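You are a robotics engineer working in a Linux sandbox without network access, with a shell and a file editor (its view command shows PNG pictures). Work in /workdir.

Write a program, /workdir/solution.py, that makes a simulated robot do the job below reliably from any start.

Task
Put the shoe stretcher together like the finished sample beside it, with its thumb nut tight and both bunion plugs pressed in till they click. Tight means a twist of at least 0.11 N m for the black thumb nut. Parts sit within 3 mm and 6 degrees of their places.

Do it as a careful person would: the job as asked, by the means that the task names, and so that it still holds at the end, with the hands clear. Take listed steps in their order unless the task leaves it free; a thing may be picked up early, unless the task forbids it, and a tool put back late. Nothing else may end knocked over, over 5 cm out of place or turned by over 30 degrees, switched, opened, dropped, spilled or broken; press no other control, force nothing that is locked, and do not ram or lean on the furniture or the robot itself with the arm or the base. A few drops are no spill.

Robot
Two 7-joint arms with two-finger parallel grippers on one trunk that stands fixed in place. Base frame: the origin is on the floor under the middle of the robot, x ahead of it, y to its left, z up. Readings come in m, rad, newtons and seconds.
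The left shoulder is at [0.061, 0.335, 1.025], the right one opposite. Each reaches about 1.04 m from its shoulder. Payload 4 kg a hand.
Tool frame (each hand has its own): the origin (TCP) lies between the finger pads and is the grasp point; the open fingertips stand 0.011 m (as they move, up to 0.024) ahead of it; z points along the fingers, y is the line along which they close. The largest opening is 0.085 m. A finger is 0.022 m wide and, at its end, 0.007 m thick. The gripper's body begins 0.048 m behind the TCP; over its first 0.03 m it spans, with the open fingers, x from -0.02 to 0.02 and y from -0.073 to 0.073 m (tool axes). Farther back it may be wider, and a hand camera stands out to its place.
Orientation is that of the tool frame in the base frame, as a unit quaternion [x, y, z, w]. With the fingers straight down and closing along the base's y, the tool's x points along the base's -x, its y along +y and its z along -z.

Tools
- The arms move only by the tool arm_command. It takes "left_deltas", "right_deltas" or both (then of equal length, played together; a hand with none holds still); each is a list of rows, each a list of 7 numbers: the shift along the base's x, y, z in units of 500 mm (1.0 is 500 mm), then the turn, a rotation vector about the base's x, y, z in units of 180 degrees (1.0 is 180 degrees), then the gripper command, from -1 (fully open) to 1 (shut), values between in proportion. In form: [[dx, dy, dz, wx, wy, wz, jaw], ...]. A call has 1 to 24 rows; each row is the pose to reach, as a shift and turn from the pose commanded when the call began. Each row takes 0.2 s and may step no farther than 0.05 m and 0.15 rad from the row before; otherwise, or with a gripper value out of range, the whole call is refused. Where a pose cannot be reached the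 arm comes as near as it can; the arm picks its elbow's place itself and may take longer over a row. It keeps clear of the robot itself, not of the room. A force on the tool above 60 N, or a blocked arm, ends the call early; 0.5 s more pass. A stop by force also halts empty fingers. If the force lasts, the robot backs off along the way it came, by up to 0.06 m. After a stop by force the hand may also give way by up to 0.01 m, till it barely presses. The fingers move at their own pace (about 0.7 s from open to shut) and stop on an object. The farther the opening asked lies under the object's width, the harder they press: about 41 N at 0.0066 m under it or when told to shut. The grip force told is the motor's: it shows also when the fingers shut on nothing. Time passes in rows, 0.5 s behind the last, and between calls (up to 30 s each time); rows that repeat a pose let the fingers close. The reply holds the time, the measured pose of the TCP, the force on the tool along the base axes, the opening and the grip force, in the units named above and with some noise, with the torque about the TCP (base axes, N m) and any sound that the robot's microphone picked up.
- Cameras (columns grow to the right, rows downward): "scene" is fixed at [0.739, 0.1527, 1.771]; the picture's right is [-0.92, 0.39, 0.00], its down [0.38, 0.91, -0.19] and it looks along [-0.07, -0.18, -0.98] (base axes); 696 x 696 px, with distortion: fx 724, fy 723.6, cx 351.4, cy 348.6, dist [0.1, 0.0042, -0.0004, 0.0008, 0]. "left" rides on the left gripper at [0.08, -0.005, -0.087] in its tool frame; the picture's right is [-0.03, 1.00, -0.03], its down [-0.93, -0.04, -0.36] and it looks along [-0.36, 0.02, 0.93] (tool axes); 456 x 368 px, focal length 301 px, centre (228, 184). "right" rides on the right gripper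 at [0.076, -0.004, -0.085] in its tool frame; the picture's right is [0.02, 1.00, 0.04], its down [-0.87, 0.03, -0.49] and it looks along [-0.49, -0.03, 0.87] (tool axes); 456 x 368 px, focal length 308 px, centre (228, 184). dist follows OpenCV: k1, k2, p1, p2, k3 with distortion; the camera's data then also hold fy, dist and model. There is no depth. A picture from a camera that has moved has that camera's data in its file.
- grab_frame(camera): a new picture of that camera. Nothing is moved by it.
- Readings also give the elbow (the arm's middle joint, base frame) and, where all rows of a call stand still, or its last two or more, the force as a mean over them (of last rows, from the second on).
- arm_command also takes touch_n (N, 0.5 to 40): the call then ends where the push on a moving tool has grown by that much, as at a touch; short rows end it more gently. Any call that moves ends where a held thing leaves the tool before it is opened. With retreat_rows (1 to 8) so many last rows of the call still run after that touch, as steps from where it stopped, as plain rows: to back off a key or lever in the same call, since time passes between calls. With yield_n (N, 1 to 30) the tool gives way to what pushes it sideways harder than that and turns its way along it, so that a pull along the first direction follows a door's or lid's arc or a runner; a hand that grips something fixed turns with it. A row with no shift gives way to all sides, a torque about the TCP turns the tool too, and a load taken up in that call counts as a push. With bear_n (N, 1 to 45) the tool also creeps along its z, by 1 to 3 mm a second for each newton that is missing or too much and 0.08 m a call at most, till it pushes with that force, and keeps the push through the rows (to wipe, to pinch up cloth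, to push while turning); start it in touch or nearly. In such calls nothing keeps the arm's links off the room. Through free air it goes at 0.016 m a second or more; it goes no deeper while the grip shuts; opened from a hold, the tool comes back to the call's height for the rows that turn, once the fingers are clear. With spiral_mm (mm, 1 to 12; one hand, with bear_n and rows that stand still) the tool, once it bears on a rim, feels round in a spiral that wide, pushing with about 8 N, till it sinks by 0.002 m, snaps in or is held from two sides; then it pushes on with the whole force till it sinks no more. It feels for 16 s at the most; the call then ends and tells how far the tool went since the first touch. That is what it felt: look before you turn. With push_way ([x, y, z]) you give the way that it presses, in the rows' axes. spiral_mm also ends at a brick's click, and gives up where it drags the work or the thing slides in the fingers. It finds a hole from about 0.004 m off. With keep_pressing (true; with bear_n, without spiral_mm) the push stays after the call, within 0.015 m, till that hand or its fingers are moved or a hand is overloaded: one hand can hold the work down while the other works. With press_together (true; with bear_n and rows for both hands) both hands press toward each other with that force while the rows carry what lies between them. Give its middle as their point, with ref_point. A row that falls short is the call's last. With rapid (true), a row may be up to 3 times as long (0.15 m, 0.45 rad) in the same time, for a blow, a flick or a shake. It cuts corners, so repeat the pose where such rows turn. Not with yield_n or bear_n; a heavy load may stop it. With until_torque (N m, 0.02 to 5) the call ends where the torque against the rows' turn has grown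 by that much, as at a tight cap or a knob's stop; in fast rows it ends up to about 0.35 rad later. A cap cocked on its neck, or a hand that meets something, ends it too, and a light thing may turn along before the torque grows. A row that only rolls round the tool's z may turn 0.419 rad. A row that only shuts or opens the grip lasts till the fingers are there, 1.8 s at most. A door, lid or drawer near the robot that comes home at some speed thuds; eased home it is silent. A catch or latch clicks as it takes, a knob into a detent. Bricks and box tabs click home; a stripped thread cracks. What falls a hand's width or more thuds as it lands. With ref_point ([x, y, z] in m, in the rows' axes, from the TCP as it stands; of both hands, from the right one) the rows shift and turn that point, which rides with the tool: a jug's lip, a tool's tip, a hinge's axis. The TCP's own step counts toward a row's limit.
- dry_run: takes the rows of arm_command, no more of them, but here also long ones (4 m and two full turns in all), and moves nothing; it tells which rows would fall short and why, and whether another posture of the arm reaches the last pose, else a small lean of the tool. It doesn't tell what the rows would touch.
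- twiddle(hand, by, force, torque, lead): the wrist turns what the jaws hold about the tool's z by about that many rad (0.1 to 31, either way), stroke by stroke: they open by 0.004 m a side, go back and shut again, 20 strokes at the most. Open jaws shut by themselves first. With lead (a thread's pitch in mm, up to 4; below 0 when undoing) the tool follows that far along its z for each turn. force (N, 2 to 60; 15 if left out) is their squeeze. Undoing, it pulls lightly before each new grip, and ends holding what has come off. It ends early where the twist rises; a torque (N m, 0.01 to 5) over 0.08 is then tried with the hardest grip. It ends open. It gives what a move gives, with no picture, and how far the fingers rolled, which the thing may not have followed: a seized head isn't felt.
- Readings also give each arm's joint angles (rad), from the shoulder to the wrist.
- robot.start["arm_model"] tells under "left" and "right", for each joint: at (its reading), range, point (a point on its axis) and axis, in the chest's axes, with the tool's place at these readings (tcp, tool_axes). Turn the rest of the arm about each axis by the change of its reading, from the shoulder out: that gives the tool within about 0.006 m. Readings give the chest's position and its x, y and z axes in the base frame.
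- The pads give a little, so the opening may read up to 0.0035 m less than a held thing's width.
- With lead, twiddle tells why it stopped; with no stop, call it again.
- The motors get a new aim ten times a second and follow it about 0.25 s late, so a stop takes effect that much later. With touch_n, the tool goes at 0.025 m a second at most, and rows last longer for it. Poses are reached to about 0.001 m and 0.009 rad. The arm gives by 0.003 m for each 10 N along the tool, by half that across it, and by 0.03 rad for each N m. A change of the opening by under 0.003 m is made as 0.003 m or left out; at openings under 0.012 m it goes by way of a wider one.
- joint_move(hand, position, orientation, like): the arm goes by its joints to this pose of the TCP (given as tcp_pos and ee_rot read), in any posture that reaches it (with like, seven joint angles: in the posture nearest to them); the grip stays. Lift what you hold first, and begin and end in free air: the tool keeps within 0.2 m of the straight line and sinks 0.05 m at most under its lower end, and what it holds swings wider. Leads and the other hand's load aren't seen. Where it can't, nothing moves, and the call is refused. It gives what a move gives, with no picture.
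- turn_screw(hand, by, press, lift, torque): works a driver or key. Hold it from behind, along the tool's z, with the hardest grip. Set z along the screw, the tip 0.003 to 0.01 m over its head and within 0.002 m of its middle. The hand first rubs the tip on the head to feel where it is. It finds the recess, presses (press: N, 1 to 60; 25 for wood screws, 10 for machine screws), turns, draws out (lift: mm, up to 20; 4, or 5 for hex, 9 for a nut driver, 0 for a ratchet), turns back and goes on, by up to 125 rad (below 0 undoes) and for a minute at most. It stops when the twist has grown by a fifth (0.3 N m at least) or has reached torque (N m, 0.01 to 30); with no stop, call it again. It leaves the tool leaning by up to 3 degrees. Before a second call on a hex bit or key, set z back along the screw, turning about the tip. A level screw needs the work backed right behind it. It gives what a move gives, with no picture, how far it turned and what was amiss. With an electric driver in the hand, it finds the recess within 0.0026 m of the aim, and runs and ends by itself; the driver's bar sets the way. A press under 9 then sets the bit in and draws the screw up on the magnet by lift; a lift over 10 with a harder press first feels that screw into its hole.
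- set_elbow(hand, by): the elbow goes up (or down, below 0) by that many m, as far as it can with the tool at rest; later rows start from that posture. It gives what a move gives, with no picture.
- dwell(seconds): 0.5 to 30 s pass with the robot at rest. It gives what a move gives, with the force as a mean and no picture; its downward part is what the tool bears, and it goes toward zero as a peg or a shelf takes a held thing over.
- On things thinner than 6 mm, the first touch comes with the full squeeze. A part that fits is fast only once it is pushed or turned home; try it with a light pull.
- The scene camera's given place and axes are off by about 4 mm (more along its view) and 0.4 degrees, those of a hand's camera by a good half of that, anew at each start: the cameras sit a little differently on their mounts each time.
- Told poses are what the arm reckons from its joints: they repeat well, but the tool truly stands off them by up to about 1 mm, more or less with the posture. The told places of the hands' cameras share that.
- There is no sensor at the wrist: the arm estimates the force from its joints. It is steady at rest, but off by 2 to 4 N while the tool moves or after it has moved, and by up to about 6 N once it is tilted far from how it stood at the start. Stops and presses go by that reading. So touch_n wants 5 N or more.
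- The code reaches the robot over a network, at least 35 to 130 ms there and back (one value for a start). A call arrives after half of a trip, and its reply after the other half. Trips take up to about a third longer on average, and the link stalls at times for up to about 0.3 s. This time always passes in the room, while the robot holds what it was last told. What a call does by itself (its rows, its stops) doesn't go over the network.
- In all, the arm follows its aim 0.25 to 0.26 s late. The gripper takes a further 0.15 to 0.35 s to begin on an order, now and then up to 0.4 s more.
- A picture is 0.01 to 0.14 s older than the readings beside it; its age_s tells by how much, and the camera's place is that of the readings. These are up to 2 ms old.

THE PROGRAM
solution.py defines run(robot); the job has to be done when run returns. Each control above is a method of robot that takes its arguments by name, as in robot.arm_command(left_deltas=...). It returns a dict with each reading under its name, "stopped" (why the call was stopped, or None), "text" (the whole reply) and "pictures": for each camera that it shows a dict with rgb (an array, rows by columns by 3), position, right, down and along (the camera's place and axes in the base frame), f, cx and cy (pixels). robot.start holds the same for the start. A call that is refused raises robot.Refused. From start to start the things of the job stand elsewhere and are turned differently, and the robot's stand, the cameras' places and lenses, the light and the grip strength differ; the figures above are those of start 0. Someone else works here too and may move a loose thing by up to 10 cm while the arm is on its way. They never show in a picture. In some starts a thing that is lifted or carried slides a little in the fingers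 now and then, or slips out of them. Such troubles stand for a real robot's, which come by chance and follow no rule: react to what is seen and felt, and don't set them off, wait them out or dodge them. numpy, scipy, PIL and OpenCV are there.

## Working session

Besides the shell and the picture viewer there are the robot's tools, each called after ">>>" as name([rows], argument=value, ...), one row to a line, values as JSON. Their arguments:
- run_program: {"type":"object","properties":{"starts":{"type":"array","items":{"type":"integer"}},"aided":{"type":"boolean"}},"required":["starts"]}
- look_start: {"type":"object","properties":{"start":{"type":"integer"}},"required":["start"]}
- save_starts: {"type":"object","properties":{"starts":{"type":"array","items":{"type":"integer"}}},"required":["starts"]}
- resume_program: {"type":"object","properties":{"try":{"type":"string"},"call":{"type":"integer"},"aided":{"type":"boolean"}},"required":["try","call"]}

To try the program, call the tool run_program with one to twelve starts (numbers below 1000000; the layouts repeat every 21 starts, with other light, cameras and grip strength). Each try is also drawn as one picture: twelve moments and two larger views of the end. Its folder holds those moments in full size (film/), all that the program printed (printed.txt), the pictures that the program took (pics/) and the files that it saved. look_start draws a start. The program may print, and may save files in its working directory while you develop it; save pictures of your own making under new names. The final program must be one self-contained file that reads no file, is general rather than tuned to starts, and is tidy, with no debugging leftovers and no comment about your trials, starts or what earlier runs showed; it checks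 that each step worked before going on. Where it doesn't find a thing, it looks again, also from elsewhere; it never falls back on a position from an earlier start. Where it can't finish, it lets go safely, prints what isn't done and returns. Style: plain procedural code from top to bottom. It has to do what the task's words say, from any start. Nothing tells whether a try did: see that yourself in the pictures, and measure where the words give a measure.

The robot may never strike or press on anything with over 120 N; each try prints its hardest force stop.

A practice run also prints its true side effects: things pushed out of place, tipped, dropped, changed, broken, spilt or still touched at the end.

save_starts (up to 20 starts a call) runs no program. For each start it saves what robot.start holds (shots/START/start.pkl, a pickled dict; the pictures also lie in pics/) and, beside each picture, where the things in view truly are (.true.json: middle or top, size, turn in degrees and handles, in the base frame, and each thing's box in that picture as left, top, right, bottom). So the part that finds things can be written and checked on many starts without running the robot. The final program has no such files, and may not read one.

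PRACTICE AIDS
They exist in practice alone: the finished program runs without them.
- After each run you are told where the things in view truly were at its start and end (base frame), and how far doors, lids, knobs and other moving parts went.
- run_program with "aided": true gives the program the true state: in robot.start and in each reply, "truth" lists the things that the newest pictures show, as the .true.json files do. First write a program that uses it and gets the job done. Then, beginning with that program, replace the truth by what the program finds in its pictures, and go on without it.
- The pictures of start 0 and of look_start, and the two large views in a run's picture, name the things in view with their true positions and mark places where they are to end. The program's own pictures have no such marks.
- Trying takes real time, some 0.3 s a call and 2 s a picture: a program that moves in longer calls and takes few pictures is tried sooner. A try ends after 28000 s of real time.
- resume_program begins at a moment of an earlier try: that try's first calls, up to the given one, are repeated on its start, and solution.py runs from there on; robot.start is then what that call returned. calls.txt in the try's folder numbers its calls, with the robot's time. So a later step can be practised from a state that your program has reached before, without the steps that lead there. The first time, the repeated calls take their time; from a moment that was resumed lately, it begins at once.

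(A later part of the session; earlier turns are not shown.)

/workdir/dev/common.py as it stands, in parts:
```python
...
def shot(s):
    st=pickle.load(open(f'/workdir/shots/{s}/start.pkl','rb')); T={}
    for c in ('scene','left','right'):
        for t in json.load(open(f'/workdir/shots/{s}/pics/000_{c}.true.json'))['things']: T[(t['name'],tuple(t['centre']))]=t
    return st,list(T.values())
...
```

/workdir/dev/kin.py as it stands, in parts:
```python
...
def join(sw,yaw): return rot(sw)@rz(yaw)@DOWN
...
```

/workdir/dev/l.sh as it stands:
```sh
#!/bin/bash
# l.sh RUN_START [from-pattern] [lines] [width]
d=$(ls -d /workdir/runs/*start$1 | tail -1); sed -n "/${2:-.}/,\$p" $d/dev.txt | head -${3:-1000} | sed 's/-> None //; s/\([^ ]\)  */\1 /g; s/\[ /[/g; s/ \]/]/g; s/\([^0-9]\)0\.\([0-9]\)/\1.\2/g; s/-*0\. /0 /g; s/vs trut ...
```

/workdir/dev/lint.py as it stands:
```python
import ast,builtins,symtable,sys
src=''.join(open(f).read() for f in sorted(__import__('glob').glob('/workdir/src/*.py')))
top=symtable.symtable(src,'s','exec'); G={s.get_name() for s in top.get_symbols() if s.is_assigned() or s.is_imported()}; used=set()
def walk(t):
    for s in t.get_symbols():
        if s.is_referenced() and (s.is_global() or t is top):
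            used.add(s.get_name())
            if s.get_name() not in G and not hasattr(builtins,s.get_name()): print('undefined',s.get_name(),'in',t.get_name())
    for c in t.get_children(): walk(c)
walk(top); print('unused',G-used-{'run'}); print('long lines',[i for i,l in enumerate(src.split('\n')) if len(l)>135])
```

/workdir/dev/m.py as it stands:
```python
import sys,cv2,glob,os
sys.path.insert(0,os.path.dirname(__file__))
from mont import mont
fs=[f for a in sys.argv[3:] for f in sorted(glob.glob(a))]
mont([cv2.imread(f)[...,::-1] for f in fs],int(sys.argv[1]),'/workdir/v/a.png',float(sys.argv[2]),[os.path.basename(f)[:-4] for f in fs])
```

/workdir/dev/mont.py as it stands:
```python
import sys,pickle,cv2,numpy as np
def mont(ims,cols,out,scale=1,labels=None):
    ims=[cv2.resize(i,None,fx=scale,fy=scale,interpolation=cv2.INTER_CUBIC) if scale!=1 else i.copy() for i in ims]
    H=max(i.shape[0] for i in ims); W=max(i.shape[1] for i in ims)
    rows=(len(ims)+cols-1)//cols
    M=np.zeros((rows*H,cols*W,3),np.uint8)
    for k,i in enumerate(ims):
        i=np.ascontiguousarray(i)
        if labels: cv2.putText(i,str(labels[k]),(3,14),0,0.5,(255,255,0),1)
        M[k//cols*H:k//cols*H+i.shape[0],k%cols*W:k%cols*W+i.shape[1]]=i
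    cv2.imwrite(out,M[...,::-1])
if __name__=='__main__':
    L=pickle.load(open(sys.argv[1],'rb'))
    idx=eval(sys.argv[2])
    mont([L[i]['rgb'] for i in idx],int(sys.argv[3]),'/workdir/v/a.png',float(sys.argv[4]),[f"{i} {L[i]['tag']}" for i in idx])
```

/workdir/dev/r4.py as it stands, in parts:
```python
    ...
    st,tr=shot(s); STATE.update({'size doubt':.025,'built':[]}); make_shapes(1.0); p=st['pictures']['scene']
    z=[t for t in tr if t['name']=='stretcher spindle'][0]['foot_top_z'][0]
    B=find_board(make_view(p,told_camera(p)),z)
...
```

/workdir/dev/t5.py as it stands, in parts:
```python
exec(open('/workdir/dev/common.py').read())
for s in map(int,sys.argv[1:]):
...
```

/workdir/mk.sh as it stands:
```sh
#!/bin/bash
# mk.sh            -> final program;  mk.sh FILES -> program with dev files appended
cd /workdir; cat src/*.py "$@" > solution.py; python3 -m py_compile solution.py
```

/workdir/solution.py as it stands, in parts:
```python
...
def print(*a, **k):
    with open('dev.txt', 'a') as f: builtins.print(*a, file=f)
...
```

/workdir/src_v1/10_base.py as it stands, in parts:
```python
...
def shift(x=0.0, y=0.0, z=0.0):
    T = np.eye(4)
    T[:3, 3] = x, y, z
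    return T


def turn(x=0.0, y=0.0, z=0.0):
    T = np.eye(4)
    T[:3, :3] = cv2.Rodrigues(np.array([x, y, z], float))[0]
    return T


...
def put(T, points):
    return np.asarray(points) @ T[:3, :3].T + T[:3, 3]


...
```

```bash
cd /workdir; dev/s.sh 300022 300010 300011 300019 300025 300013 | grep -E '==|bridge|tighten' | sed 's/ r\[[^]]*\] s0\.[0-9]* / /g; s/The thumb nut stands a twist of//g; s/try_twist=//g' | cut -c1-300; grep -h "TEST" runs/032_*/dev.txt | tr '\n' ' '; dev/l.sh 300011 'degrees askew' 16 260 | grep -v sight_
```

```text
== 300022
(bridge) #215 take:l put_on m[-0.9 -0.4 -0.4] OFF [1.1 -0.3 -0.7] 
tighten_nut() #358 OFF [0.3 -0.2 4.9]  << 0.43 N m.>> True OFF [0.4 -0.4 0.6]  <<The bridge plate stands 5 degrees askew.>> OFF [0.4 -0.4 0.7]  OFF [-0.1 -0.5 0.2]  << 0.26 N m.>> True OFF [0.3 -0.6 0.2] 
== 300010
(bridge) #393 take:l put_on m[-0.4 1.6 -0.2] OFF [1.1 0. -0.4] 
tighten_nut() #502 OFF [0.5 -0.3 5.3]  << 0.35 N m.>> True OFF [0.1 -0. -0.3]  <<The bridge plate stands 7 degrees askew.>> OFF [-0.1 -0.2 0.1]  OFF [0.1 -0.2 -0.1]  << 0.34 N m.>> True OFF [0. -0.1 -0.2] 
== 300011
(bridge) #171 take:r put_on m[0.2 0.7 1.5] OFF [-0.6 -0.6 0.5] 
tighten_nut() #284 OFF [0.5 -0. 5. ]  << 0.36 N m.>> True OFF [-0.2 -0.4 0.7]  <<The bridge plate stands 8 degrees askew.>> OFF [0. -0.2 1.1]  OFF [-0.1 -0.6 0.6]  << 0.29 N m.>> True OFF [0. -0.2 -0.1] 
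== 300019
(bridge) #193 take:l put_on m[0.5 -0.4 18.9] m[0.7 0.6 18.8] m[1. 0.5 18.7] m[0.1 0.6 18.4] m[-0.6 1.3 18.6] m[0.6 -0.1 18.8] m[1.9 1.5 18.8] m[-1.1 -0.6 -0.7] OFF [0.6 0.3 0.3] 
tighten_nut() #354 OFF [0.4 0.1 6.5]  << 0.31 N m.>> True OFF [0.1 -0.3 0.1]  <<The bridge plate stands 8 degrees askew.>> OFF [0.3 -0.2 0.2]  OFF [0.1 -0.5 0.8]  << 0.30 N m.>> True OFF [-0.2 -0.4 0.3] 
== 300025
(bridge) #192 take:r put_on m[0.1 -0.4 19.1] m[0.1 -0.1 0.8] OFF [-0.2 -0.1 0.5] 
tighten_nut() #307 OFF [-0.2 0.1 6.7]  << 0.28 N m.>> True OFF [-0.3 -0.1 1.3]  <<The bridge plate stands 16 degrees askew.>> OFF [-0. 0.3 1.6]  OFF [-0.5 -0.4 1.2]  << 0.35 N m.>> True OFF [-0.1 -0.1 0.1] 
== 300013
(bridge) #179 take:r put_on m[-0.4 -0.1 18.8] m[-0.5 0.3 18.9] m[0.8 -0. -0.9] OFF [-0.4 -1. 0.3] 
tighten_nut() #302 OFF [0.1 -0.3 6.6]  << 0.24 N m.>> True OFF [-0.3 -0.3 1.2]  <<The bridge plate stands 7 degrees askew.>> OFF [-0. 0.1 1.4]  OFF [0.1 -0.7 0.4]  << 0.28 N m.>> True OFF [-0.1 -0.5 0.1] 
  TEST 0   TEST 1   TEST 1   TEST 0   TEST 0   TEST 2 The bridge plate stands 8 degrees askew.
 off_seat(thumb nut) #343 t=790.3
 off_seat -> [0 -.2 1.1] r[-.8 -2. .2] share .59 moved [0 -.2 -3.1] r[-.8 -2. .2] o076
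 lower 8N -> False left [-.4 -.4 -.4] dF [-.8 .6 -2.] #361
 lower 8N -> False left [-.3 .2 -.5] dF [1.4 -.3 .9] #375
   #376 twiddle right [714.6 -78.4 799.6] r[64.4 168.1 -.2] F[-1. -1.3 -.1] M[.25 -.21 -.01] q[.25 1.255 -.52 .552 .499 1.403 1.894] ['fingers rolled: -2.007', 'strokes: 2']
 lower 6N -> False left [.2 -.6 .2] dF [.6 -1.5 1.3] #395
 off_seat(thumb nut) #400 t=912.3
 off_seat -> [-.1 -.6 .6] r[-1.7 -1.3 .7] share .70 moved [-.1 -.6 -3.6] r[-1.7 -1.3 .7] o081
 lower 8N -> False left [.3 0 -.5] dF [-.7 -.2 .4] #419
```

```bash
cd /workdir; dev/l.sh 300019 'fit_part(long' 22 200
```

```text
fit_part(long) #16 t=39.6
 inspect(long) #17 t=39.6
  measure(long) -> ([661.9 -166.7 734.1] r[0 0 90.], .8592, 1) share .87 moved [.2 1. .6] r[.3 -.2 -.7] o007
  measure(long) -> ([661.9 -166.7 734.1] r[0 0 90.], .8562, 1) share .87 moved [0 -2.3 .1] r[.4 -.2 .1] o008
 inspect -> .
 take(right, long, G<[-8.1 9.7 29.9] r[-178. 0 26.9] c.5 o54>) #23 t=55.9
  lower 8N -> False left [-.2 -.4 -.3] dF [-.7 -.6 2.2] #34
 take -> RAISED share .91 moved [-1.3 -.2 -.2] r[0 0 .6] o009
fit_part -> RAISED
long: the fingers missed the long toe and shut to 22.0 mm
clear_hands() #36 t=76.2
fit_part(long) #38 t=81.8
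 forget_moved() -long
 note_missing() +long [593. -182.]
 inspect(long) #39 t=81.8
  measure(long) -> ([591.9 -182.3 734.4] r[0 0 75.], .9182, 1) share .92 moved [.1 -.1 -.1] r[0 0 -.3] o010
  measure(long) -> ([591.9 -182.3 734.4] r[0 0 75.], .9219, 1) share .92 moved [0 -.1 -.1] r[0 0 -.2] o011
 inspect -> .
 take(right, long, G<[-8.1 9.7 29.9] r[-178. 0 26.9] c.5 o54>) #46 t=91.0
  lower 8N -> False left [-.3 -.6 -.5] dF [1.1 .7 1.8] #58
 take share .87 moved [-1. -.2 -.1] r[0 0 .7] o012
 put_on(right, G<[-8.1 9.7 29.9] r[-178. 0 26.9] c.5 o54>, [54.2 14. 2.7] r[0 0 -0.]) #62 t=116.1
```

```bash
cd /workdir; ./mk.sh; python dev/lint.py; wc -l solution.py; grep -nE "open\(|pickle|DEV|truth|TEST|import " solution.py; python -c "print([(s,s%21) for s in (511001,522003,533005,544007,555009,566011,577013,588015,599017,610019,621021,632023)])"
```

```text
unused set()
long lines []
1852 solution.py
2:import functools
3:import itertools
5:import cv2
6:import numpy as np
7:from numpy.linalg import inv, norm
8:from scipy.interpolate import PchipInterpolator
9:from scipy.ndimage import maximum_filter1d
10:from scipy.spatial import ConvexHull
11:from scipy.spatial.transform import Rotation
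[(511001, 8), (522003, 6), (533005, 4), (544007, 2), (555009, 0), (566011, 19), (577013, 17), (588015, 15), (599017, 13), (610019, 11), (621021, 9), (632023, 7)]
```

>>> run_program(starts=[511001,511002,511003,511004,511005,511006,511007,511008,511009,511010,511011,511012])

```text
start 511001: the program ran to its end; ended at 1302 s after 650 calls; force stops 0; side effects: none; picture: runs/033_start511001/film.png
truly, at the start (base frame, m): stretcher spindle middle [0.686, 0.088, 0.768], turned -69.0 degrees; long toe block middle [0.637, -0.16, 0.756], turned 33.0 degrees; short toe block middle [0.755, -0.165, 0.756], turned -166.0 degrees; brass bridge plate middle [0.551, 0.247, 0.74], turned -21.0 degrees; heel block middle [0.68, 0.434, 0.761], turned -138.0 degrees; black thumb nut middle [0.532, 0.173, 0.743], turned -61.0 degrees; white bunion plug middle [0.548, 0.029, 0.744], turned -36.0 degrees; white bunion plug middle [0.534, -0.036, 0.744], turned 12.0 degrees; stretcher work board middle [0.686, 0.128, 0.735], turned -88.0 degrees; finished sample stretcher middle [0.801, 0.326, 0.769], turned -88.0 degrees
truly, at the end (base frame, m): stretcher spindle middle [0.635, -0.029, 0.768], turned -98.0 degrees; long toe block middle [0.643, -0.145, 0.76], turned -98.0 degrees; short toe block middle [0.595, -0.133, 0.76], turned -98.0 degrees; brass bridge plate middle [0.626, -0.091, 0.785], turned -98.0 degrees; heel block middle [0.643, 0.033, 0.761], turned -98.0 degrees; black thumb nut middle [0.626, -0.091, 0.796], turned 66.0 degrees; white bunion plug middle [0.596, -0.145, 0.771], turned -116.0 degrees; white bunion plug middle [0.64, -0.151, 0.771], turned -152.0 degrees
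truly, parts that move: white left trainer tongue turns from 0 (shut) to 150 (open) degrees: 133.8 at the start, 133.8 to 133.8 on the way, 133.8 at the end
bridge plate: the bridge plate has been moved
The thumb nut stands a twist of 0.29 N m.
The first plug has clicked home.
The second plug has clicked home.
The shoe stretcher is put together.

start 511002: the program ran to its end; ended at 1592 s after 785 calls; force stops 0; side effects: none; picture: runs/033_start511002/film.png
truly, at the start (base frame, m): stretcher spindle middle [0.731, -0.046, 0.761], turned -97.0 degrees; long toe block middle [0.752, -0.35, 0.748], turned 42.0 degrees; short toe block middle [0.624, -0.3, 0.748], turned -69.0 degrees; brass bridge plate middle [0.62, 0.111, 0.732], turned 12.0 degrees; heel block middle [0.688, 0.219, 0.753], turned -180.0 degrees; black thumb nut middle [0.635, -0.073, 0.734], turned -48.0 degrees; white bunion plug middle [0.532, -0.074, 0.724], turned 78.0 degrees; white bunion plug middle [0.546, -0.183, 0.735], turned 41.0 degrees; stretcher work board middle [0.721, -0.043, 0.727], turned -93.0 degrees; finished sample stretcher middle [0.856, 0.148, 0.762], turned -93.0 degrees
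truly, at the end (base frame, m): stretcher spindle middle [0.732, -0.046, 0.761], turned -96.0 degrees; long toe block middle [0.745, -0.164, 0.752], turned -96.0 degrees; short toe block middle [0.696, -0.154, 0.752], turned -97.0 degrees; brass bridge plate middle [0.725, -0.109, 0.777], turned -95.0 degrees; heel block middle [0.738, 0.016, 0.753], turned -96.0 degrees; black thumb nut middle [0.726, -0.11, 0.788], turned -88.0 degrees; white bunion plug middle [0.532, -0.074, 0.724], turned 78.0 degrees; white bunion plug middle [0.842, -0.626, 0.724], turned -61.0 degrees
truly, parts that move: white left trainer tongue turns from 0 (shut) to 150 (open) degrees: 110.9 at the start, 110.9 to 110.9 on the way, 110.9 at the end
long toe block: the long toe block has slipped out of the right hand
heel block: the heel block has slipped out of the left hand
bridge plate: the bridge plate has slipped out of the right hand
The thumb nut stands a twist of 0.25 N m.
first plug: the first plug has slipped out of the right hand
first plug: the first plug is not where it seemed to be
first plug: the first plug is not where it seemed to be
first plug: the first plug is not where it seemed to be
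first plug: the first plug is nowhere to be seen
first plug: the first plug is not where it seemed to be
first plug: the first plug is nowhere to be seen
first plug: the first plug is not where it seemed to be
first plug: the first plug is not where it seemed to be
first plug: the first plug is not where it seemed to be
first plug: the first plug is not where it seemed to be
first plug: the first plug is not where it seemed to be
Not done: first plug, second plug

start 511003: the program ran to its end; ended at 1277 s after 620 calls; force stops 0; side effects: none; picture: runs/033_start511003/film.png
truly, at the start (base frame, m): stretcher spindle middle [0.699, 0.021, 0.754], turned -85.0 degrees; long toe block middle [0.654, -0.255, 0.742], turned -165.0 degrees; short toe block middle [0.777, -0.234, 0.742], turned -63.0 degrees; brass bridge plate middle [0.563, 0.169, 0.727], turned 177.0 degrees; heel block middle [0.525, 0.111, 0.747], turned 122.0 degrees; black thumb nut middle [0.542, -0.032, 0.729], turned 46.0 degrees; white bunion plug middle [0.609, -0.02, 0.73], turned 35.0 degrees; white bunion plug middle [0.508, -0.071, 0.719], turned 17.0 degrees; stretcher work board middle [0.687, 0.022, 0.722], turned -86.0 degrees
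truly, at the end (base frame, m): stretcher spindle middle [0.68, -0.085, 0.754], turned -91.0 degrees; long toe block middle [0.703, -0.197, 0.746], turned -91.0 degrees; short toe block middle [0.655, -0.192, 0.746], turned -91.0 degrees; brass bridge plate middle [0.679, -0.146, 0.77], turned 89.0 degrees; heel block middle [0.68, -0.023, 0.747], turned -91.0 degrees; black thumb nut middle [0.679, -0.147, 0.781], turned -164.0 degrees; white bunion plug middle [0.701, -0.204, 0.757], turned -50.0 degrees; white bunion plug middle [0.657, -0.204, 0.757], turned 146.0 degrees
truly, parts that move: white left trainer tongue turns from 0 (shut) to 150 (open) degrees: 130.7 at the start, 130.7 to 130.7 on the way, 130.7 at the end
The thumb nut stands a twist of 0.45 N m.
The first plug has clicked home.
The second plug has clicked home.
The shoe stretcher is put together.

start 511004: the program ran to its end; ended at 1203 s after 586 calls; force stops 0; side effects: none; picture: runs/033_start511004/film.png
truly, at the start (base frame, m): stretcher spindle middle [0.713, -0.03, 0.769], turned -78.0 degrees; long toe block middle [0.742, -0.344, 0.757], turned -155.0 degrees; short toe block middle [0.608, -0.314, 0.757], turned 105.0 degrees; brass bridge plate middle [0.604, 0.127, 0.74], turned -161.0 degrees; heel block middle [0.719, 0.192, 0.762], turned 166.0 degrees; black thumb nut middle [0.541, -0.008, 0.743], turned 149.0 degrees; white bunion plug middle [0.617, -0.065, 0.744], turned 135.0 degrees; white bunion plug middle [0.533, -0.216, 0.744], turned -28.0 degrees; stretcher work board middle [0.71, -0.036, 0.735], turned -94.0 degrees
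truly, at the end (base frame, m): stretcher spindle middle [0.674, -0.091, 0.769], turned -89.0 degrees; long toe block middle [0.702, -0.207, 0.761], turned -89.0 degrees; short toe block middle [0.651, -0.203, 0.761], turned -89.0 degrees; brass bridge plate middle [0.675, -0.155, 0.786], turned 91.0 degrees; heel block middle [0.673, -0.027, 0.762], turned -89.0 degrees; black thumb nut middle [0.676, -0.155, 0.797], turned -85.0 degrees; white bunion plug middle [0.7, -0.214, 0.772], turned 159.0 degrees; white bunion plug middle [0.654, -0.215, 0.771], turned -142.0 degrees
truly, parts that move: white left trainer tongue turns from 0 (shut) to 150 (open) degrees: 132.3 at the start, 132.3 to 132.3 on the way, 132.3 at the end
The thumb nut stands a twist of 0.35 N m.
The first plug has clicked home.
The second plug has clicked home.
The shoe stretcher is put together.

start 511005: the program ran to its end; ended at 1283 s after 629 calls; force stops 0; side effects: none; picture: runs/033_start511005/film.png
truly, at the start (base frame, m): stretcher spindle middle [0.668, -0.046, 0.76], turned -93.0 degrees; long toe block middle [0.581, -0.292, 0.748], turned -104.0 degrees; short toe block middle [0.696, -0.297, 0.748], turned 85.0 degrees; brass bridge plate middle [0.537, 0.145, 0.732], turned -30.0 degrees; heel block middle [0.629, 0.269, 0.752], turned -27.0 degrees; black thumb nut middle [0.593, 0.015, 0.734], turned -89.0 degrees; white bunion plug middle [0.473, -0.056, 0.724], turned 55.0 degrees; white bunion plug middle [0.488, -0.17, 0.735], turned -169.0 degrees; stretcher work board middle [0.66, -0.003, 0.727], turned -94.0 degrees; finished sample stretcher middle [0.793, 0.181, 0.761], turned -94.0 degrees
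truly, at the end (base frame, m): stretcher spindle middle [0.67, -0.047, 0.76], turned -93.0 degrees; long toe block middle [0.689, -0.16, 0.751], turned -93.0 degrees; short toe block middle [0.64, -0.153, 0.751], turned -93.0 degrees; brass bridge plate middle [0.667, -0.109, 0.776], turned -94.0 degrees; heel block middle [0.672, 0.014, 0.752], turned -93.0 degrees; black thumb nut middle [0.667, -0.108, 0.787], turned 90.0 degrees; white bunion plug middle [0.642, -0.164, 0.762], turned -104.0 degrees; white bunion plug middle [0.686, -0.166, 0.763], turned -126.0 degrees
truly, parts that move: white left trainer tongue turns from 0 (shut) to 150 (open) degrees: 136.9 at the start, 136.9 to 136.9 on the way, 136.9 at the end
short toe block: the short toe block has slipped out of the right hand
heel block: the heel block has slid in the fingers
heel block: the heel block is not where it seemed to be
The thumb nut stands a twist of 0.40 N m.
The first plug has clicked home.
The second plug has clicked home.
The shoe stretcher is put together.

start 511006: the program ran to its end; ended at 1105 s after 516 calls; force stops 0; side effects: none; picture: runs/033_start511006/film.png
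truly, at the start (base frame, m): stretcher spindle middle [0.684, 0.067, 0.764], turned -98.0 degrees; long toe block middle [0.652, -0.172, 0.752], turned 91.0 degrees; short toe block middle [0.751, -0.179, 0.752], turned 45.0 degrees; brass bridge plate middle [0.57, 0.198, 0.737], turned 179.0 degrees; heel block middle [0.586, 0.401, 0.757], turned 94.0 degrees; black thumb nut middle [0.529, 0.113, 0.739], turned -75.0 degrees; white bunion plug middle [0.6, 0.044, 0.74], turned -79.0 degrees; white bunion plug middle [0.552, -0.019, 0.74], turned 139.0 degrees; stretcher work board middle [0.693, 0.083, 0.732], turned -86.0 degrees; finished sample stretcher middle [0.798, 0.28, 0.765], turned -86.0 degrees
truly, at the end (base frame, m): stretcher spindle middle [0.682, 0.066, 0.764], turned -99.0 degrees; long toe block middle [0.688, -0.047, 0.756], turned -99.0 degrees; short toe block middle [0.642, -0.034, 0.756], turned -100.0 degrees; brass bridge plate middle [0.673, 0.006, 0.78], turned -99.0 degrees; heel block middle [0.691, 0.125, 0.757], turned -99.0 degrees; black thumb nut middle [0.673, 0.006, 0.791], turned 172.0 degrees; white bunion plug middle [0.642, -0.046, 0.766], turned -141.0 degrees; white bunion plug middle [0.685, -0.053, 0.768], turned -46.0 degrees
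truly, parts that move: white left trainer tongue turns from 0 (shut) to 150 (open) degrees: 108.6 at the start, 108.6 to 108.6 on the way, 108.6 at the end
The thumb nut stands a twist of 0.27 N m.
The second plug has clicked home.
The shoe stretcher is put together.

start 511007: the program ran to its end; ended at 1127 s after 549 calls; force stops 0; side effects: none; picture: runs/033_start511007/film.png
truly, at the start (base frame, m): stretcher spindle middle [0.678, 0.003, 0.756], turned -92.0 degrees; long toe block middle [0.76, -0.278, 0.744], turned -53.0 degrees; short toe block middle [0.648, -0.242, 0.744], turned 134.0 degrees; brass bridge plate middle [0.552, 0.156, 0.728], turned 168.0 degrees; heel block middle [0.594, 0.046, 0.749], turned -16.0 degrees; black thumb nut middle [0.518, -0.001, 0.73], turned 4.0 degrees; white bunion plug middle [0.547, -0.076, 0.731], turned 90.0 degrees; white bunion plug middle [0.552, -0.113, 0.731], turned -96.0 degrees; stretcher work board middle [0.684, 0.021, 0.723], turned -86.0 degrees; finished sample stretcher middle [0.79, 0.223, 0.757], turned -86.0 degrees
truly, at the end (base frame, m): stretcher spindle middle [0.679, 0.002, 0.756], turned -92.0 degrees; long toe block middle [0.699, -0.112, 0.748], turned -92.0 degrees; short toe block middle [0.65, -0.105, 0.748], turned -93.0 degrees; brass bridge plate middle [0.676, -0.059, 0.772], turned 87.0 degrees; heel block middle [0.681, 0.064, 0.749], turned -92.0 degrees; black thumb nut middle [0.676, -0.06, 0.783], turned 154.0 degrees; white bunion plug middle [0.652, -0.117, 0.758], turned -104.0 degrees; white bunion plug middle [0.696, -0.118, 0.758], turned 151.0 degrees; green brush pot middle [0.732, 0.51, 0.756], turned 64.0 degrees
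truly, parts that move: white left trainer tongue turns from 0 (shut) to 150 (open) degrees: 108.6 at the start, 108.6 to 108.6 on the way, 108.6 at the end
The thumb nut stands a twist of 0.30 N m.
The first plug has clicked home.
The second plug has clicked home.
The shoe stretcher is put together.

start 511008: the program ran to its end; ended at 1114 s after 591 calls; force stops 0; side effects: none; picture: runs/033_start511008/film.png
truly, at the start (base frame, m): stretcher spindle middle [0.672, 0.044, 0.772], turned -96.0 degrees; long toe block middle [0.684, -0.265, 0.761], turned 148.0 degrees; short toe block middle [0.569, -0.243, 0.761], turned 45.0 degrees; brass bridge plate middle [0.586, 0.136, 0.745], turned -36.0 degrees; heel block middle [0.672, 0.295, 0.765], turned 164.0 degrees; black thumb nut middle [0.516, 0.027, 0.748], turned 94.0 degrees; white bunion plug middle [0.522, -0.132, 0.749], turned 72.0 degrees; white bunion plug middle [0.635, -0.162, 0.749], turned -73.0 degrees; stretcher work board middle [0.67, 0.014, 0.74], turned -94.0 degrees; finished sample stretcher middle [0.801, 0.195, 0.774], turned -94.0 degrees
truly, at the end (base frame, m): stretcher spindle middle [0.673, 0.044, 0.772], turned -96.0 degrees; long toe block middle [0.685, -0.069, 0.765], turned -96.0 degrees; short toe block middle [0.638, -0.059, 0.765], turned -96.0 degrees; brass bridge plate middle [0.667, -0.017, 0.788], turned -96.0 degrees; heel block middle [0.679, 0.105, 0.765], turned -97.0 degrees; black thumb nut middle [0.666, -0.017, 0.799], turned -121.0 degrees; white bunion plug middle [0.639, -0.071, 0.775], turned -135.0 degrees; white bunion plug middle [0.682, -0.075, 0.775], turned -153.0 degrees
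truly, parts that move: white left trainer tongue turns from 0 (shut) to 150 (open) degrees: 130.6 at the start, 130.6 to 130.6 on the way, 130.6 at the end
long toe block: the long toe block has been moved
heel block: the heel block has slipped out of the left hand
The thumb nut stands a twist of 0.41 N m.
The first plug has clicked home.
The second plug has clicked home.
The shoe stretcher is put together.

start 511009: the program ran to its end; ended at 1245 s after 634 calls; force stops 0; side effects: none; picture: runs/033_start511009/film.png
truly, at the start (base frame, m): stretcher spindle middle [0.689, 0.086, 0.762], turned -75.0 degrees; long toe block middle [0.651, -0.169, 0.751], turned -13.0 degrees; short toe block middle [0.772, -0.161, 0.751], turned 71.0 degrees; brass bridge plate middle [0.558, 0.209, 0.735], turned -155.0 degrees; heel block middle [0.619, 0.294, 0.755], turned 11.0 degrees; black thumb nut middle [0.515, 0.165, 0.738], turned -144.0 degrees; white bunion plug middle [0.499, 0.064, 0.727], turned 30.0 degrees; white bunion plug middle [0.611, -0.033, 0.739], turned -145.0 degrees; stretcher work board middle [0.673, 0.113, 0.73], turned -84.0 degrees; finished sample stretcher middle [0.771, 0.311, 0.763], turned -84.0 degrees
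truly, at the end (base frame, m): stretcher spindle middle [0.663, -0.058, 0.762], turned -94.0 degrees; long toe block middle [0.679, -0.169, 0.754], turned -94.0 degrees; short toe block middle [0.632, -0.161, 0.754], turned -94.0 degrees; brass bridge plate middle [0.658, -0.119, 0.778], turned 86.0 degrees; heel block middle [0.667, 0.001, 0.755], turned -94.0 degrees; black thumb nut middle [0.659, -0.118, 0.789], turned -93.0 degrees; white bunion plug middle [0.634, -0.173, 0.765], turned -105.0 degrees; white bunion plug middle [0.676, -0.176, 0.765], turned -166.0 degrees
truly, parts that move: white left trainer tongue turns from 0 (shut) to 150 (open) degrees: 143.5 at the start, 143.5 to 143.5 on the way, 143.5 at the end
The thumb nut stands a twist of 0.34 N m.
The first plug has clicked home.
The second plug has clicked home.
The shoe stretcher is put together.

start 511010: the program ran to its end; ended at 1196 s after 574 calls; force stops 0; side effects: none; picture: runs/033_start511010/film.png
truly, at the start (base frame, m): stretcher spindle middle [0.685, -0.043, 0.756], turned -106.0 degrees; long toe block middle [0.593, -0.273, 0.744], turned 124.0 degrees; short toe block middle [0.732, -0.291, 0.744], turned -88.0 degrees; brass bridge plate middle [0.56, 0.11, 0.728], turned -24.0 degrees; heel block middle [0.64, 0.237, 0.749], turned -20.0 degrees; black thumb nut middle [0.492, 0.112, 0.719], turned -175.0 degrees; white bunion plug middle [0.576, -0.031, 0.732], turned 66.0 degrees; white bunion plug middle [0.511, -0.175, 0.732], turned -157.0 degrees; stretcher work board middle [0.672, -0.022, 0.723], turned -94.0 degrees
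truly, at the end (base frame, m): stretcher spindle middle [0.659, -0.098, 0.756], turned -95.0 degrees; long toe block middle [0.674, -0.213, 0.748], turned -95.0 degrees; short toe block middle [0.625, -0.205, 0.748], turned -95.0 degrees; brass bridge plate middle [0.654, -0.16, 0.773], turned -96.0 degrees; heel block middle [0.664, -0.037, 0.749], turned -95.0 degrees; black thumb nut middle [0.654, -0.161, 0.784], turned -65.0 degrees; white bunion plug middle [0.627, -0.216, 0.759], turned 119.0 degrees; white bunion plug middle [0.671, -0.22, 0.76], turned -151.0 degrees
truly, parts that move: white left trainer tongue turns from 0 (shut) to 150 (open) degrees: 101.8 at the start, 101.8 to 101.8 on the way, 101.8 at the end
The thumb nut stands a twist of 0.29 N m.
The first plug has clicked home.
The second plug has clicked home.
The shoe stretcher is put together.

start 511011: the program ran to its end; ended at 1181 s after 569 calls; force stops 0; side effects: none; picture: runs/033_start511011/film.png
truly, at the start (base frame, m): stretcher spindle middle [0.684, -0.015, 0.765], turned -99.0 degrees; long toe block middle [0.618, -0.277, 0.753], turned 62.0 degrees; short toe block middle [0.746, -0.253, 0.753], turned -24.0 degrees; brass bridge plate middle [0.548, 0.14, 0.737], turned -179.0 degrees; heel block middle [0.59, 0.282, 0.758], turned -131.0 degrees; black thumb nut middle [0.508, 0.007, 0.739], turned -124.0 degrees; white bunion plug middle [0.615, -0.111, 0.74], turned -131.0 degrees; white bunion plug middle [0.521, -0.191, 0.74], turned 56.0 degrees; stretcher work board middle [0.675, 0.012, 0.732], turned -86.0 degrees
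truly, at the end (base frame, m): stretcher spindle middle [0.687, -0.019, 0.765], turned -98.0 degrees; long toe block middle [0.697, -0.136, 0.757], turned -98.0 degrees; short toe block middle [0.648, -0.125, 0.757], turned -98.0 degrees; brass bridge plate middle [0.679, -0.081, 0.782], turned 82.0 degrees; heel block middle [0.695, 0.045, 0.758], turned -97.0 degrees; black thumb nut middle [0.679, -0.081, 0.793], turned 105.0 degrees; white bunion plug middle [0.693, -0.142, 0.768], turned -41.0 degrees; white bunion plug middle [0.648, -0.137, 0.769], turned -44.0 degrees
truly, parts that move: white left trainer tongue turns from 0 (shut) to 150 (open) degrees: 139.3 at the start, 139.3 to 139.3 on the way, 139.3 at the end
The thumb nut stands a twist of 0.32 N m.
The first plug has clicked home.
The second plug has clicked home.
The shoe stretcher is put together.

start 511012: the program ran to its end; ended at 1040 s after 612 calls; force stops 0; side effects: none; picture: runs/033_start511012/film.png
truly, at the start (base frame, m): stretcher spindle middle [0.666, -0.103, 0.769], turned -89.0 degrees; long toe block middle [0.674, -0.363, 0.757], turned 160.0 degrees; short toe block middle [0.551, -0.366, 0.757], turned 101.0 degrees; brass bridge plate middle [0.558, 0.038, 0.742], turned -174.0 degrees; heel block middle [0.607, 0.156, 0.762], turned -177.0 degrees; black thumb nut middle [0.526, -0.076, 0.744], turned 1.0 degrees; white bunion plug middle [0.468, -0.111, 0.734], turned 122.0 degrees; white bunion plug middle [0.458, -0.211, 0.734], turned 71.0 degrees; stretcher work board middle [0.661, -0.092, 0.737], turned -96.0 degrees; finished sample stretcher middle [0.798, 0.084, 0.77], turned -96.0 degrees
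truly, at the end (base frame, m): stretcher spindle middle [0.668, -0.104, 0.769], turned -88.0 degrees; long toe block middle [0.696, -0.213, 0.761], turned -88.0 degrees; short toe block middle [0.648, -0.21, 0.761], turned -88.0 degrees; brass bridge plate middle [0.63, -0.052, 0.75], turned -173.0 degrees; heel block middle [0.667, -0.044, 0.762], turned -88.0 degrees; black thumb nut middle [0.526, -0.076, 0.744], turned 1.0 degrees; white bunion plug middle [0.468, -0.111, 0.734], turned 122.0 degrees; white bunion plug middle [0.458, -0.211, 0.734], turned 71.0 degrees
truly, parts that move: white left trainer tongue turns from 0 (shut) to 150 (open) degrees: 114.5 at the start, 114.5 to 114.5 on the way, 114.5 at the end
long toe block: the long toe block has slid in the fingers
long toe block: the long toe block has been moved
long toe block: the long toe block has slipped out of the right hand
bridge plate: the bridge plate has slipped out of the right hand
bridge plate: the bridge plate has slipped out of the right hand
bridge plate: the bridge plate is not where it seemed to be
bridge plate: the bridge plate is nowhere to be seen
bridge plate: the bridge plate is not where it seemed to be
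bridge plate: the bridge plate is nowhere to be seen
bridge plate: the bridge plate is not where it seemed to be
bridge plate: the bridge plate is nowhere to be seen
bridge plate: the bridge plate is nowhere to be seen
bridge plate: the bridge plate is not where it seemed to be
bridge plate: the bridge plate is nowhere to be seen
bridge plate: the bridge plate is not where it seemed to be
Not done: bridge plate, thumb nut, tightening, first plug, second plug
```

```bash
cd /workdir; a=$(ls runs/033_start511002/pics/*scene.png | tail -1); b=$(ls runs/033_start511012/pics/*scene.png | tail -1); python dev/m.py 2 1.1 $a $b; ls runs/033_start511012/pics/*.png | xargs -n1 basename | awk -F_ '$1>270' | sed 's/\.png//; s/_\(.\).*/\1/' | tr '\n' ' '; cat src/35_find.py
```

```text
275r 277r 281r 285s 288l 290l 292l 297r 299r 302r 313r 317s 320l 322l 324l 330r 332r 335r 346r 350s 353r 356l 358l 361r 363r 365r 369l 371l 374r 377r 379r 381r 384s 386r 389l 391l 394r 396r 398r 402l 404l 407r 409r 411r 413s 415r 418l 420l 423r 425r 427r 430l 435r 437r 439r 442s 444r 447l 449l 452r 454r 456r 459l 461l 465r 467r 469r 471s 473r 476l 478l 481r 483r 485r 488l 490l 494r 497r 499r 501r 504s 506r 509l 511l 514r 516r 518r 521l 523l 526r 529r 531r 533s 535r 538l 540l 543r 545r 547r 550l 552l 555r 557r 560r 562s 564r 567l 569l 572r 574r 576r 579l 581l 584r 587r 589r 592r 595s 597r 600l 602l 605r 607r 609r 612l 614l 617r 619r 621r 623s 625r 628l 630l 633r 635r 637r 640l 642l 645r 648r 650r 652r # ---------------------------------------------------------------- finding things in pictures

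# The ranges of a material's tint, less the tint of the board.
WOOD = (0.30, -0.60, -0.35), (0.80, -0.02, 1.30)
BRASS = (0.28, -2.00, -0.60), (0.80, -0.45, 0.90)
BLACK = (0.10, 0.02, -1.60), (0.32, 0.30, 0.10)
STEEL = (0.12, 0.00, -1.60), (0.31, 0.24, 0.70)
WHITE = (0.10, -0.05, 0.35), (0.34, 0.22, 2.00)
MATERIALS = {SAMPLE: [WOOD, BRASS, STEEL], LABEL: [WHITE, STEEL], SPINDLE: [STEEL], 'long toe block': [WOOD],
             'short toe block': [WOOD], HEEL: [WOOD], HOLDER: [WOOD], BRIDGE: [BRASS], NUT: [BLACK],
             PLUGS[0]: [WHITE], PLUGS[1]: [WHITE]}


def grid(half_x, half_y, cell):
    x, y = np.meshgrid(np.arange(-half_x, half_x, cell), np.arange(-half_y, half_y, cell))
    return np.dstack([x, y, 0 * x])


def on_level(eye, points, z):
    """Where the lines of sight through the points meet that height."""
    return eye + (points - eye) * (z - eye[2]) / (points - eye)[..., 2:]


def paint(image, pixels):
    hull = cv2.convexHull(np.clip(pixels * 16, -1e6, 1e6).round().astype(np.int32))
    cv2.fillConvexPoly(image, hull, 1.0, shift=4)


def find_board(view, height):
    """The pose of the green board, taken to lie at that height."""
    cell = 4 * MM
    points = grid(0.4, 0.8, cell) + [0.75, 0, height]
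    pixels = project(view, points)
    tint, seen = cv2.blur(read_pixels(view['tint'], pixels), (3, 3)), in_picture(view, pixels)
    green = seen & (tint[..., 0] + tint[..., 1] < -0.2) & (tint[..., 0] < -0.08) & (tint[..., 1] > -0.45)
    green &= tint[..., 2] < np.percentile(tint[seen][:, 2], 45)
    for _ in range(2):
        if green.sum() < 2000:
            raise Trouble('the board is not to be seen')
        off = tint - np.median(tint[green], 0)
        green = seen & (norm(off[..., :2], axis=2) < 0.08) & (np.abs(off[..., 2]) < 0.5)
        green = cv2.morphologyEx(green.astype(np.uint8), cv2.MORPH_OPEN, np.ones((3, 3)))
        labels = cv2.connectedComponents(cv2.morphologyEx(green, cv2.MORPH_CLOSE, np.ones((7, 7))))[1]
        green = labels == 1 + np.argmax(np.bincount(labels.ravel(), minlength=2)[1:])
    box = cv2.boxPoints(cv2.minAreaRect(points[green][:, :2].astype(np.float32)))
    along = max(box[1] - box[0], box[2] - box[1], key=norm)
    rough = shift(*box.mean(0), height) @ turn(z=np.arctan2(along[1], along[0]) % PI - PI)
    unseen = corners(BOARD)[:, 0].max() - norm(along) / 2
    starts = [rough @ shift(x) for x in np.linspace(-1, 1, 15) * (abs(unseen) + 0.012)]
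    return best_fit([view], SHAPE[BOARD], starts, [0.02, 0.02, 0, 0, 0, 0.05], growth=0.02)[0]


def ground(point):
    """The height of the board or, beside it, of the table."""
    beside = np.any(np.abs(put(inv(PLACE[BOARD]), point)[:2]) > corners(BOARD).max(0)[:2])
    return PLACE[BOARD][2, 3] + beside * corners(BOARD)[:, 2].min()


def resting(name, T):
    """The thing, turned as in T, with its middle over the origin and its lowest point on z = 0."""
    T = at(T, np.zeros(3))
    v = put(T, corners(name))
    return shift(*-(v.min(0) + v.max(0))[:2] / 2, -v[:, 2].min()) @ T


def ways_to_lie(name):
    """Turns of a thing that its bare outline does not tell apart."""
    if name in PLUGS:
        return [turn(), turn(y=PI)] + [turn(z=a) @ turn(y=PI / 2) for a in np.arange(8) * PI / 4]
    if name == NUT:
        return [turn()] + [turn(z=a) @ turn(y=0.7) for a in np.arange(6) * PI / 3]
    count = 8 if name == HEEL else 2 if name in TOES else 1
    return [turn(z=a) for a in np.arange(count) * 2 * PI / count]


def ways_to_tumble(name):
    """Turns that come near any way in which a fallen thing may lie."""
    steps, few = np.arange(-3, 9) * PI / 6, np.array([-1, 0, 1])
    headings, pitches, rolls = ((np.r_[0.14 * few, PI + 0.14 * few], 0.25 * few, steps) if name in TOES else
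                                (steps, steps[:7], steps) if name == HEEL else
                                (steps[:6], steps[:7], 0.5 * few) if name == BRIDGE else
                                (steps, steps[3:7] if name == NUT else steps[3:10], [0]))
    return [turn(z=a) @ turn(y=b) @ turn(x=c) for a, b, c in itertools.product(headings, pitches, rolls)]


def likeness(view, name, others):
    """How much each pixel looks like the thing's material (0 to 1); what is known to be something else does not."""
    board = project(view, put(PLACE[BOARD], grid(0.35, 0.15, 0.01)))
    taken = np.zeros(view['rgb'].shape[:2], np.float32)
    for piece in others + view['cover']:
        paint(taken, project(view, piece['v']))
    taken = cv2.dilate(taken, np.ones((3, 3)))
    bare = in_picture(view, board) & (read_pixels(taken, board) == 0)
    if bare.sum() < 20:
        return 0 * taken
    tint = view['tint'] - np.median(read_pixels(view['tint'], board)[bare], 0)
    materials = {material for part in [name] + STATE['built'] * (name == SPINDLE) for material in MATERIALS[part]}
    inside = [np.minimum(tint - low, high - tint) / [0.08, 0.1, 0.3] + 0.5 for low, high in materials]
    like = np.clip(inside, 0, 1).prod(3).max(0)
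    if name in PLUGS:
        distance = (view['T'][2, 3] - PLACE[BOARD][2, 3]) / max(-view['T'][2, 2], 0.5)
        disc = cv2.getStructuringElement(cv2.MORPH_ELLIPSE, (int(0.021 * view['f'] / distance) | 1,) * 2)
        cream = tint[..., 2] - 2 * tint[..., 1] + 2 * np.minimum(tint[..., 0], 0.26)
        like *= np.clip(cv2.morphologyEx((cream * like).astype(np.float32), cv2.MORPH_TOPHAT, disc) / 0.2 - 0.4, 0, 1)
    return (like * (1 - taken)).astype(np.float32)


def template(shape, sight, half, cell):
    """Weights that ask for the shape's silhouette to be filled and for a band round it to be empty."""
    inside = np.zeros((2 * half + 1,) * 2, np.float32)
    for piece in shape:
        paint(inside, (piece['v'][:, :2] - piece['v'][:, 2:] * sight[:2] / sight[2]) / cell + half)
    band = cv2.dilate(inside, np.ones((3, 3)), iterations=3) - inside
    return inside / inside.sum() - 0.7 * band / band.sum()


def candidates(view, name, others, count):
    """The places on the board and beside it whose colour and outline suit the thing best: (score, point, heading)."""
    shape = moved(SHAPE[name], resting(name, ways_to_lie(name)[0]))
    v = np.vstack([piece['v'] for piece in shape])
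    radius, waist = norm(v[:, :2], axis=1).max(), min(v[:, 2].max() / 2, 0.02)
    cell = max(1.5 * MM, radius / 40)
    level = PLACE[BOARD] @ shift(z=waist)
    points = put(level, grid(0.45, 0.24, cell))
    pixels = project(view, points)
    field = read_pixels(likeness(view, name, others), pixels) * in_picture(view, pixels, 0)
    headings = np.linspace(0, 2 * PI, int(radius / 1.5 / MM) if radius > 0.02 else 1, endpoint=False)
    sight = level[:3, :3].T @ view['T'][:3, 2]
    scores = np.array([cv2.filter2D(field, -1, template(moved(shape, turn(z=a) @ shift(z=-waist)), sight,
                                                        int((radius + waist) / cell) + 4, cell)) for a in headings])
    inner, found = np.all(np.abs(put(inv(level), points)[..., :2]) < corners(BOARD).max(0)[:2], 2), []
    for best in (scores.max(0) * inner, scores.max(0) * ~inner):
        for _ in range(count):
            row, column = np.unravel_index(best.argmax(), best.shape)
            found.append((best[row, column], points[row, column], heading(level) + headings[scores[:, row, column].argmax()]))
            best[norm(points - points[row, column], axis=2) < min(1.2 * radius, 0.04)] = 0
    return [place for place in found if place[0] > 0.25]


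def search(view, name, others):
    """Where the thing may lie in the view: (merit, pose), the likeliest first."""
    found = []
    for score, point, angle in candidates(view, name, others, 10 if name in PLUGS else 3):
        foot = on_level(view['T'][:3, 3], point, point[2] + ground(point) - PLACE[BOARD][2, 3])
        spot = shift(*foot[:2], ground(point)) @ turn(z=angle)
        T, share, _ = best_fit([view], SHAPE[name], [spot @ resting(name, way) for way in ways_to_lie(name)],
                               [4 * MM, 4 * MM, 0, 0, 0, 0.3], (4, 3, 2, 1.5, 1, 1), growth=STATE['size doubt'])
        found.append((share * np.sqrt(score), T))
    return sorted(found, key=lambda result: -result[0])
```

View /workdir/v/a.png

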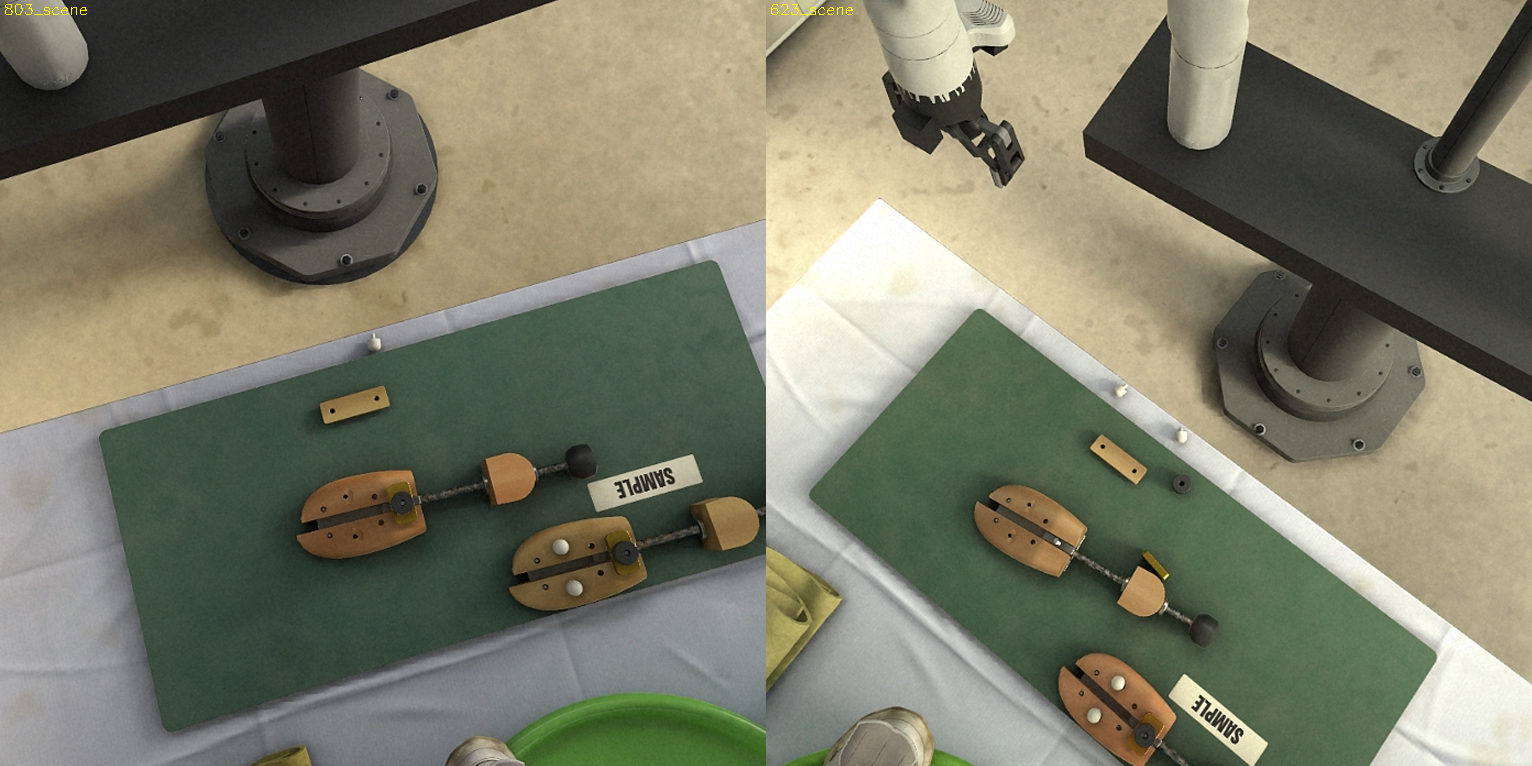

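```bash
cd /workdir; d=runs/033_start511012/pics; python dev/m.py 4 0.8 $d/346_right.png $d/353_right.png $d/365_right.png $d/381_right.png $d/398_right.png $d/411_right.png $d/439_right.png $d/469_right.png; cat > /tmp/c.py <<'E'
exec(open('/workdir/dev/common.py').read())
import collections
R=collections.defaultdict(list)
for s in range(21):
    st,T=shot(s); b=[t for t in T if 'board' in t['name']]
    if not b: continue
    B=shift(*b[0]['centre'])@turn(z=np.radians(b[0]['yaw']))
    for t in T:
        if not any(k in t['name'] for k in ('block','plug','nut','bridge','stretcher')):
            R[t['name']].append(np.r_[put(inv(B),t['centre'])[:2],t.get('size',[0,0,0]),t['foot_top_z'][1]-B[2,3]])
for n,v in R.items():
    v=np.array(v); print(n,len(v),'size',np.round(v[:,2:].max(0),2),'xy',' '.join(f'({a:.2f},{b:.2f})' for a,b in v[:8,:2]))
E
python /tmp/c.py; sed -n 22,125p src/10_base.py | grep -n "^def " | tr '\n' ' '; grep -n "def make_view" -A22 src/30_fit.py
```

```text
13:def unit(v): 17:def wrap(angle): 21:def shift(x=0.0, y=0.0, z=0.0): 27:def turn(x=0.0, y=0.0, z=0.0): 33:def at(T, point): 38:def put(T, points): 42:def rotvec(T): 46:def between(a, b): 52:def heading(T): 56:def apart(A, B): 60:def tilt(T): 12:def make_view(picture, T):
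13-    """A picture with its camera's pose and the shapes that are known to be in the way.
14-
15-    light is linear; tint is logarithmic: red less green, blue less green, and brightness.
16-    """
17-    rgb = picture['rgb'].astype(np.float32)
18-    red, green, blue = cv2.split(np.log(cv2.GaussianBlur(rgb, (0, 0), 0.9) + 8))
19-    return dict(picture, T=T, light=cv2.GaussianBlur((rgb / 255) ** 2.2, (0, 0), 0.6), cover=[],
20-                tint=np.dstack([red - green, blue - green, (red + green + blue) / 3]))
21-
22-
23-def project(view, points):
24-    c = (np.asarray(points) - view['T'][:3, 3]) @ view['T'][:3, :3]
25-    depth = np.maximum(c[..., 2], 1e-3)
26-    x, y = c[..., 0] / depth, c[..., 1] / depth
27-    if view.get('dist') is not None:
28-        k1, k2, p1, p2, k3 = view['dist']
29-        r = np.minimum(x * x + y * y, 1.0)
30-        gain = 1 + r * (k1 + r * (k2 + r * k3))
31-        x, y = x * gain + 2 * p1 * x * y + p2 * (r + 2 * x * x), y * gain + p1 * (r + 2 * y * y) + 2 * p2 * x * y
32-    return np.stack([view['f'] * x + view['cx'] - 0.5, view.get('fy', view['f']) * y + view['cy'] - 0.5], -1)
33-
34-
```

View /workdir/v/a.png

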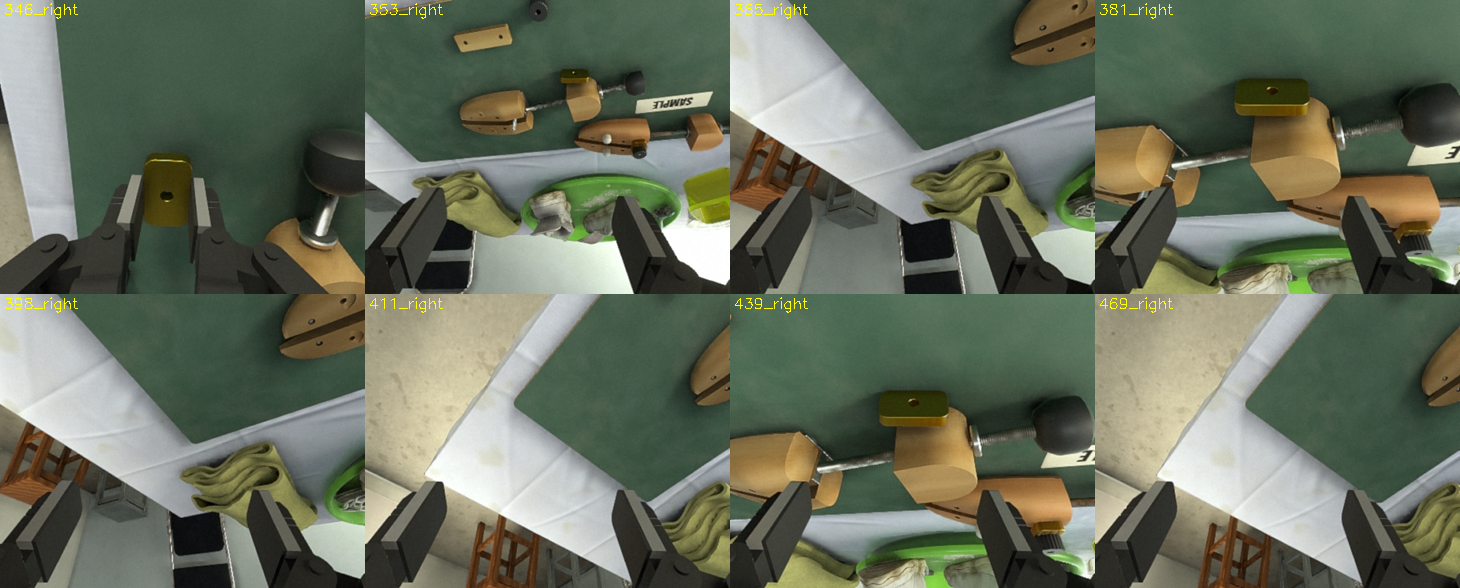

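>>> save_starts(starts=[511012,511002])

```text
shots/511012: start.pkl, pics/000_scene.true.json, pics/000_right.true.json, pics/000_left.true.json
shots/511002: start.pkl, pics/000_scene.true.json, pics/000_right.true.json, pics/000_left.true.json
```

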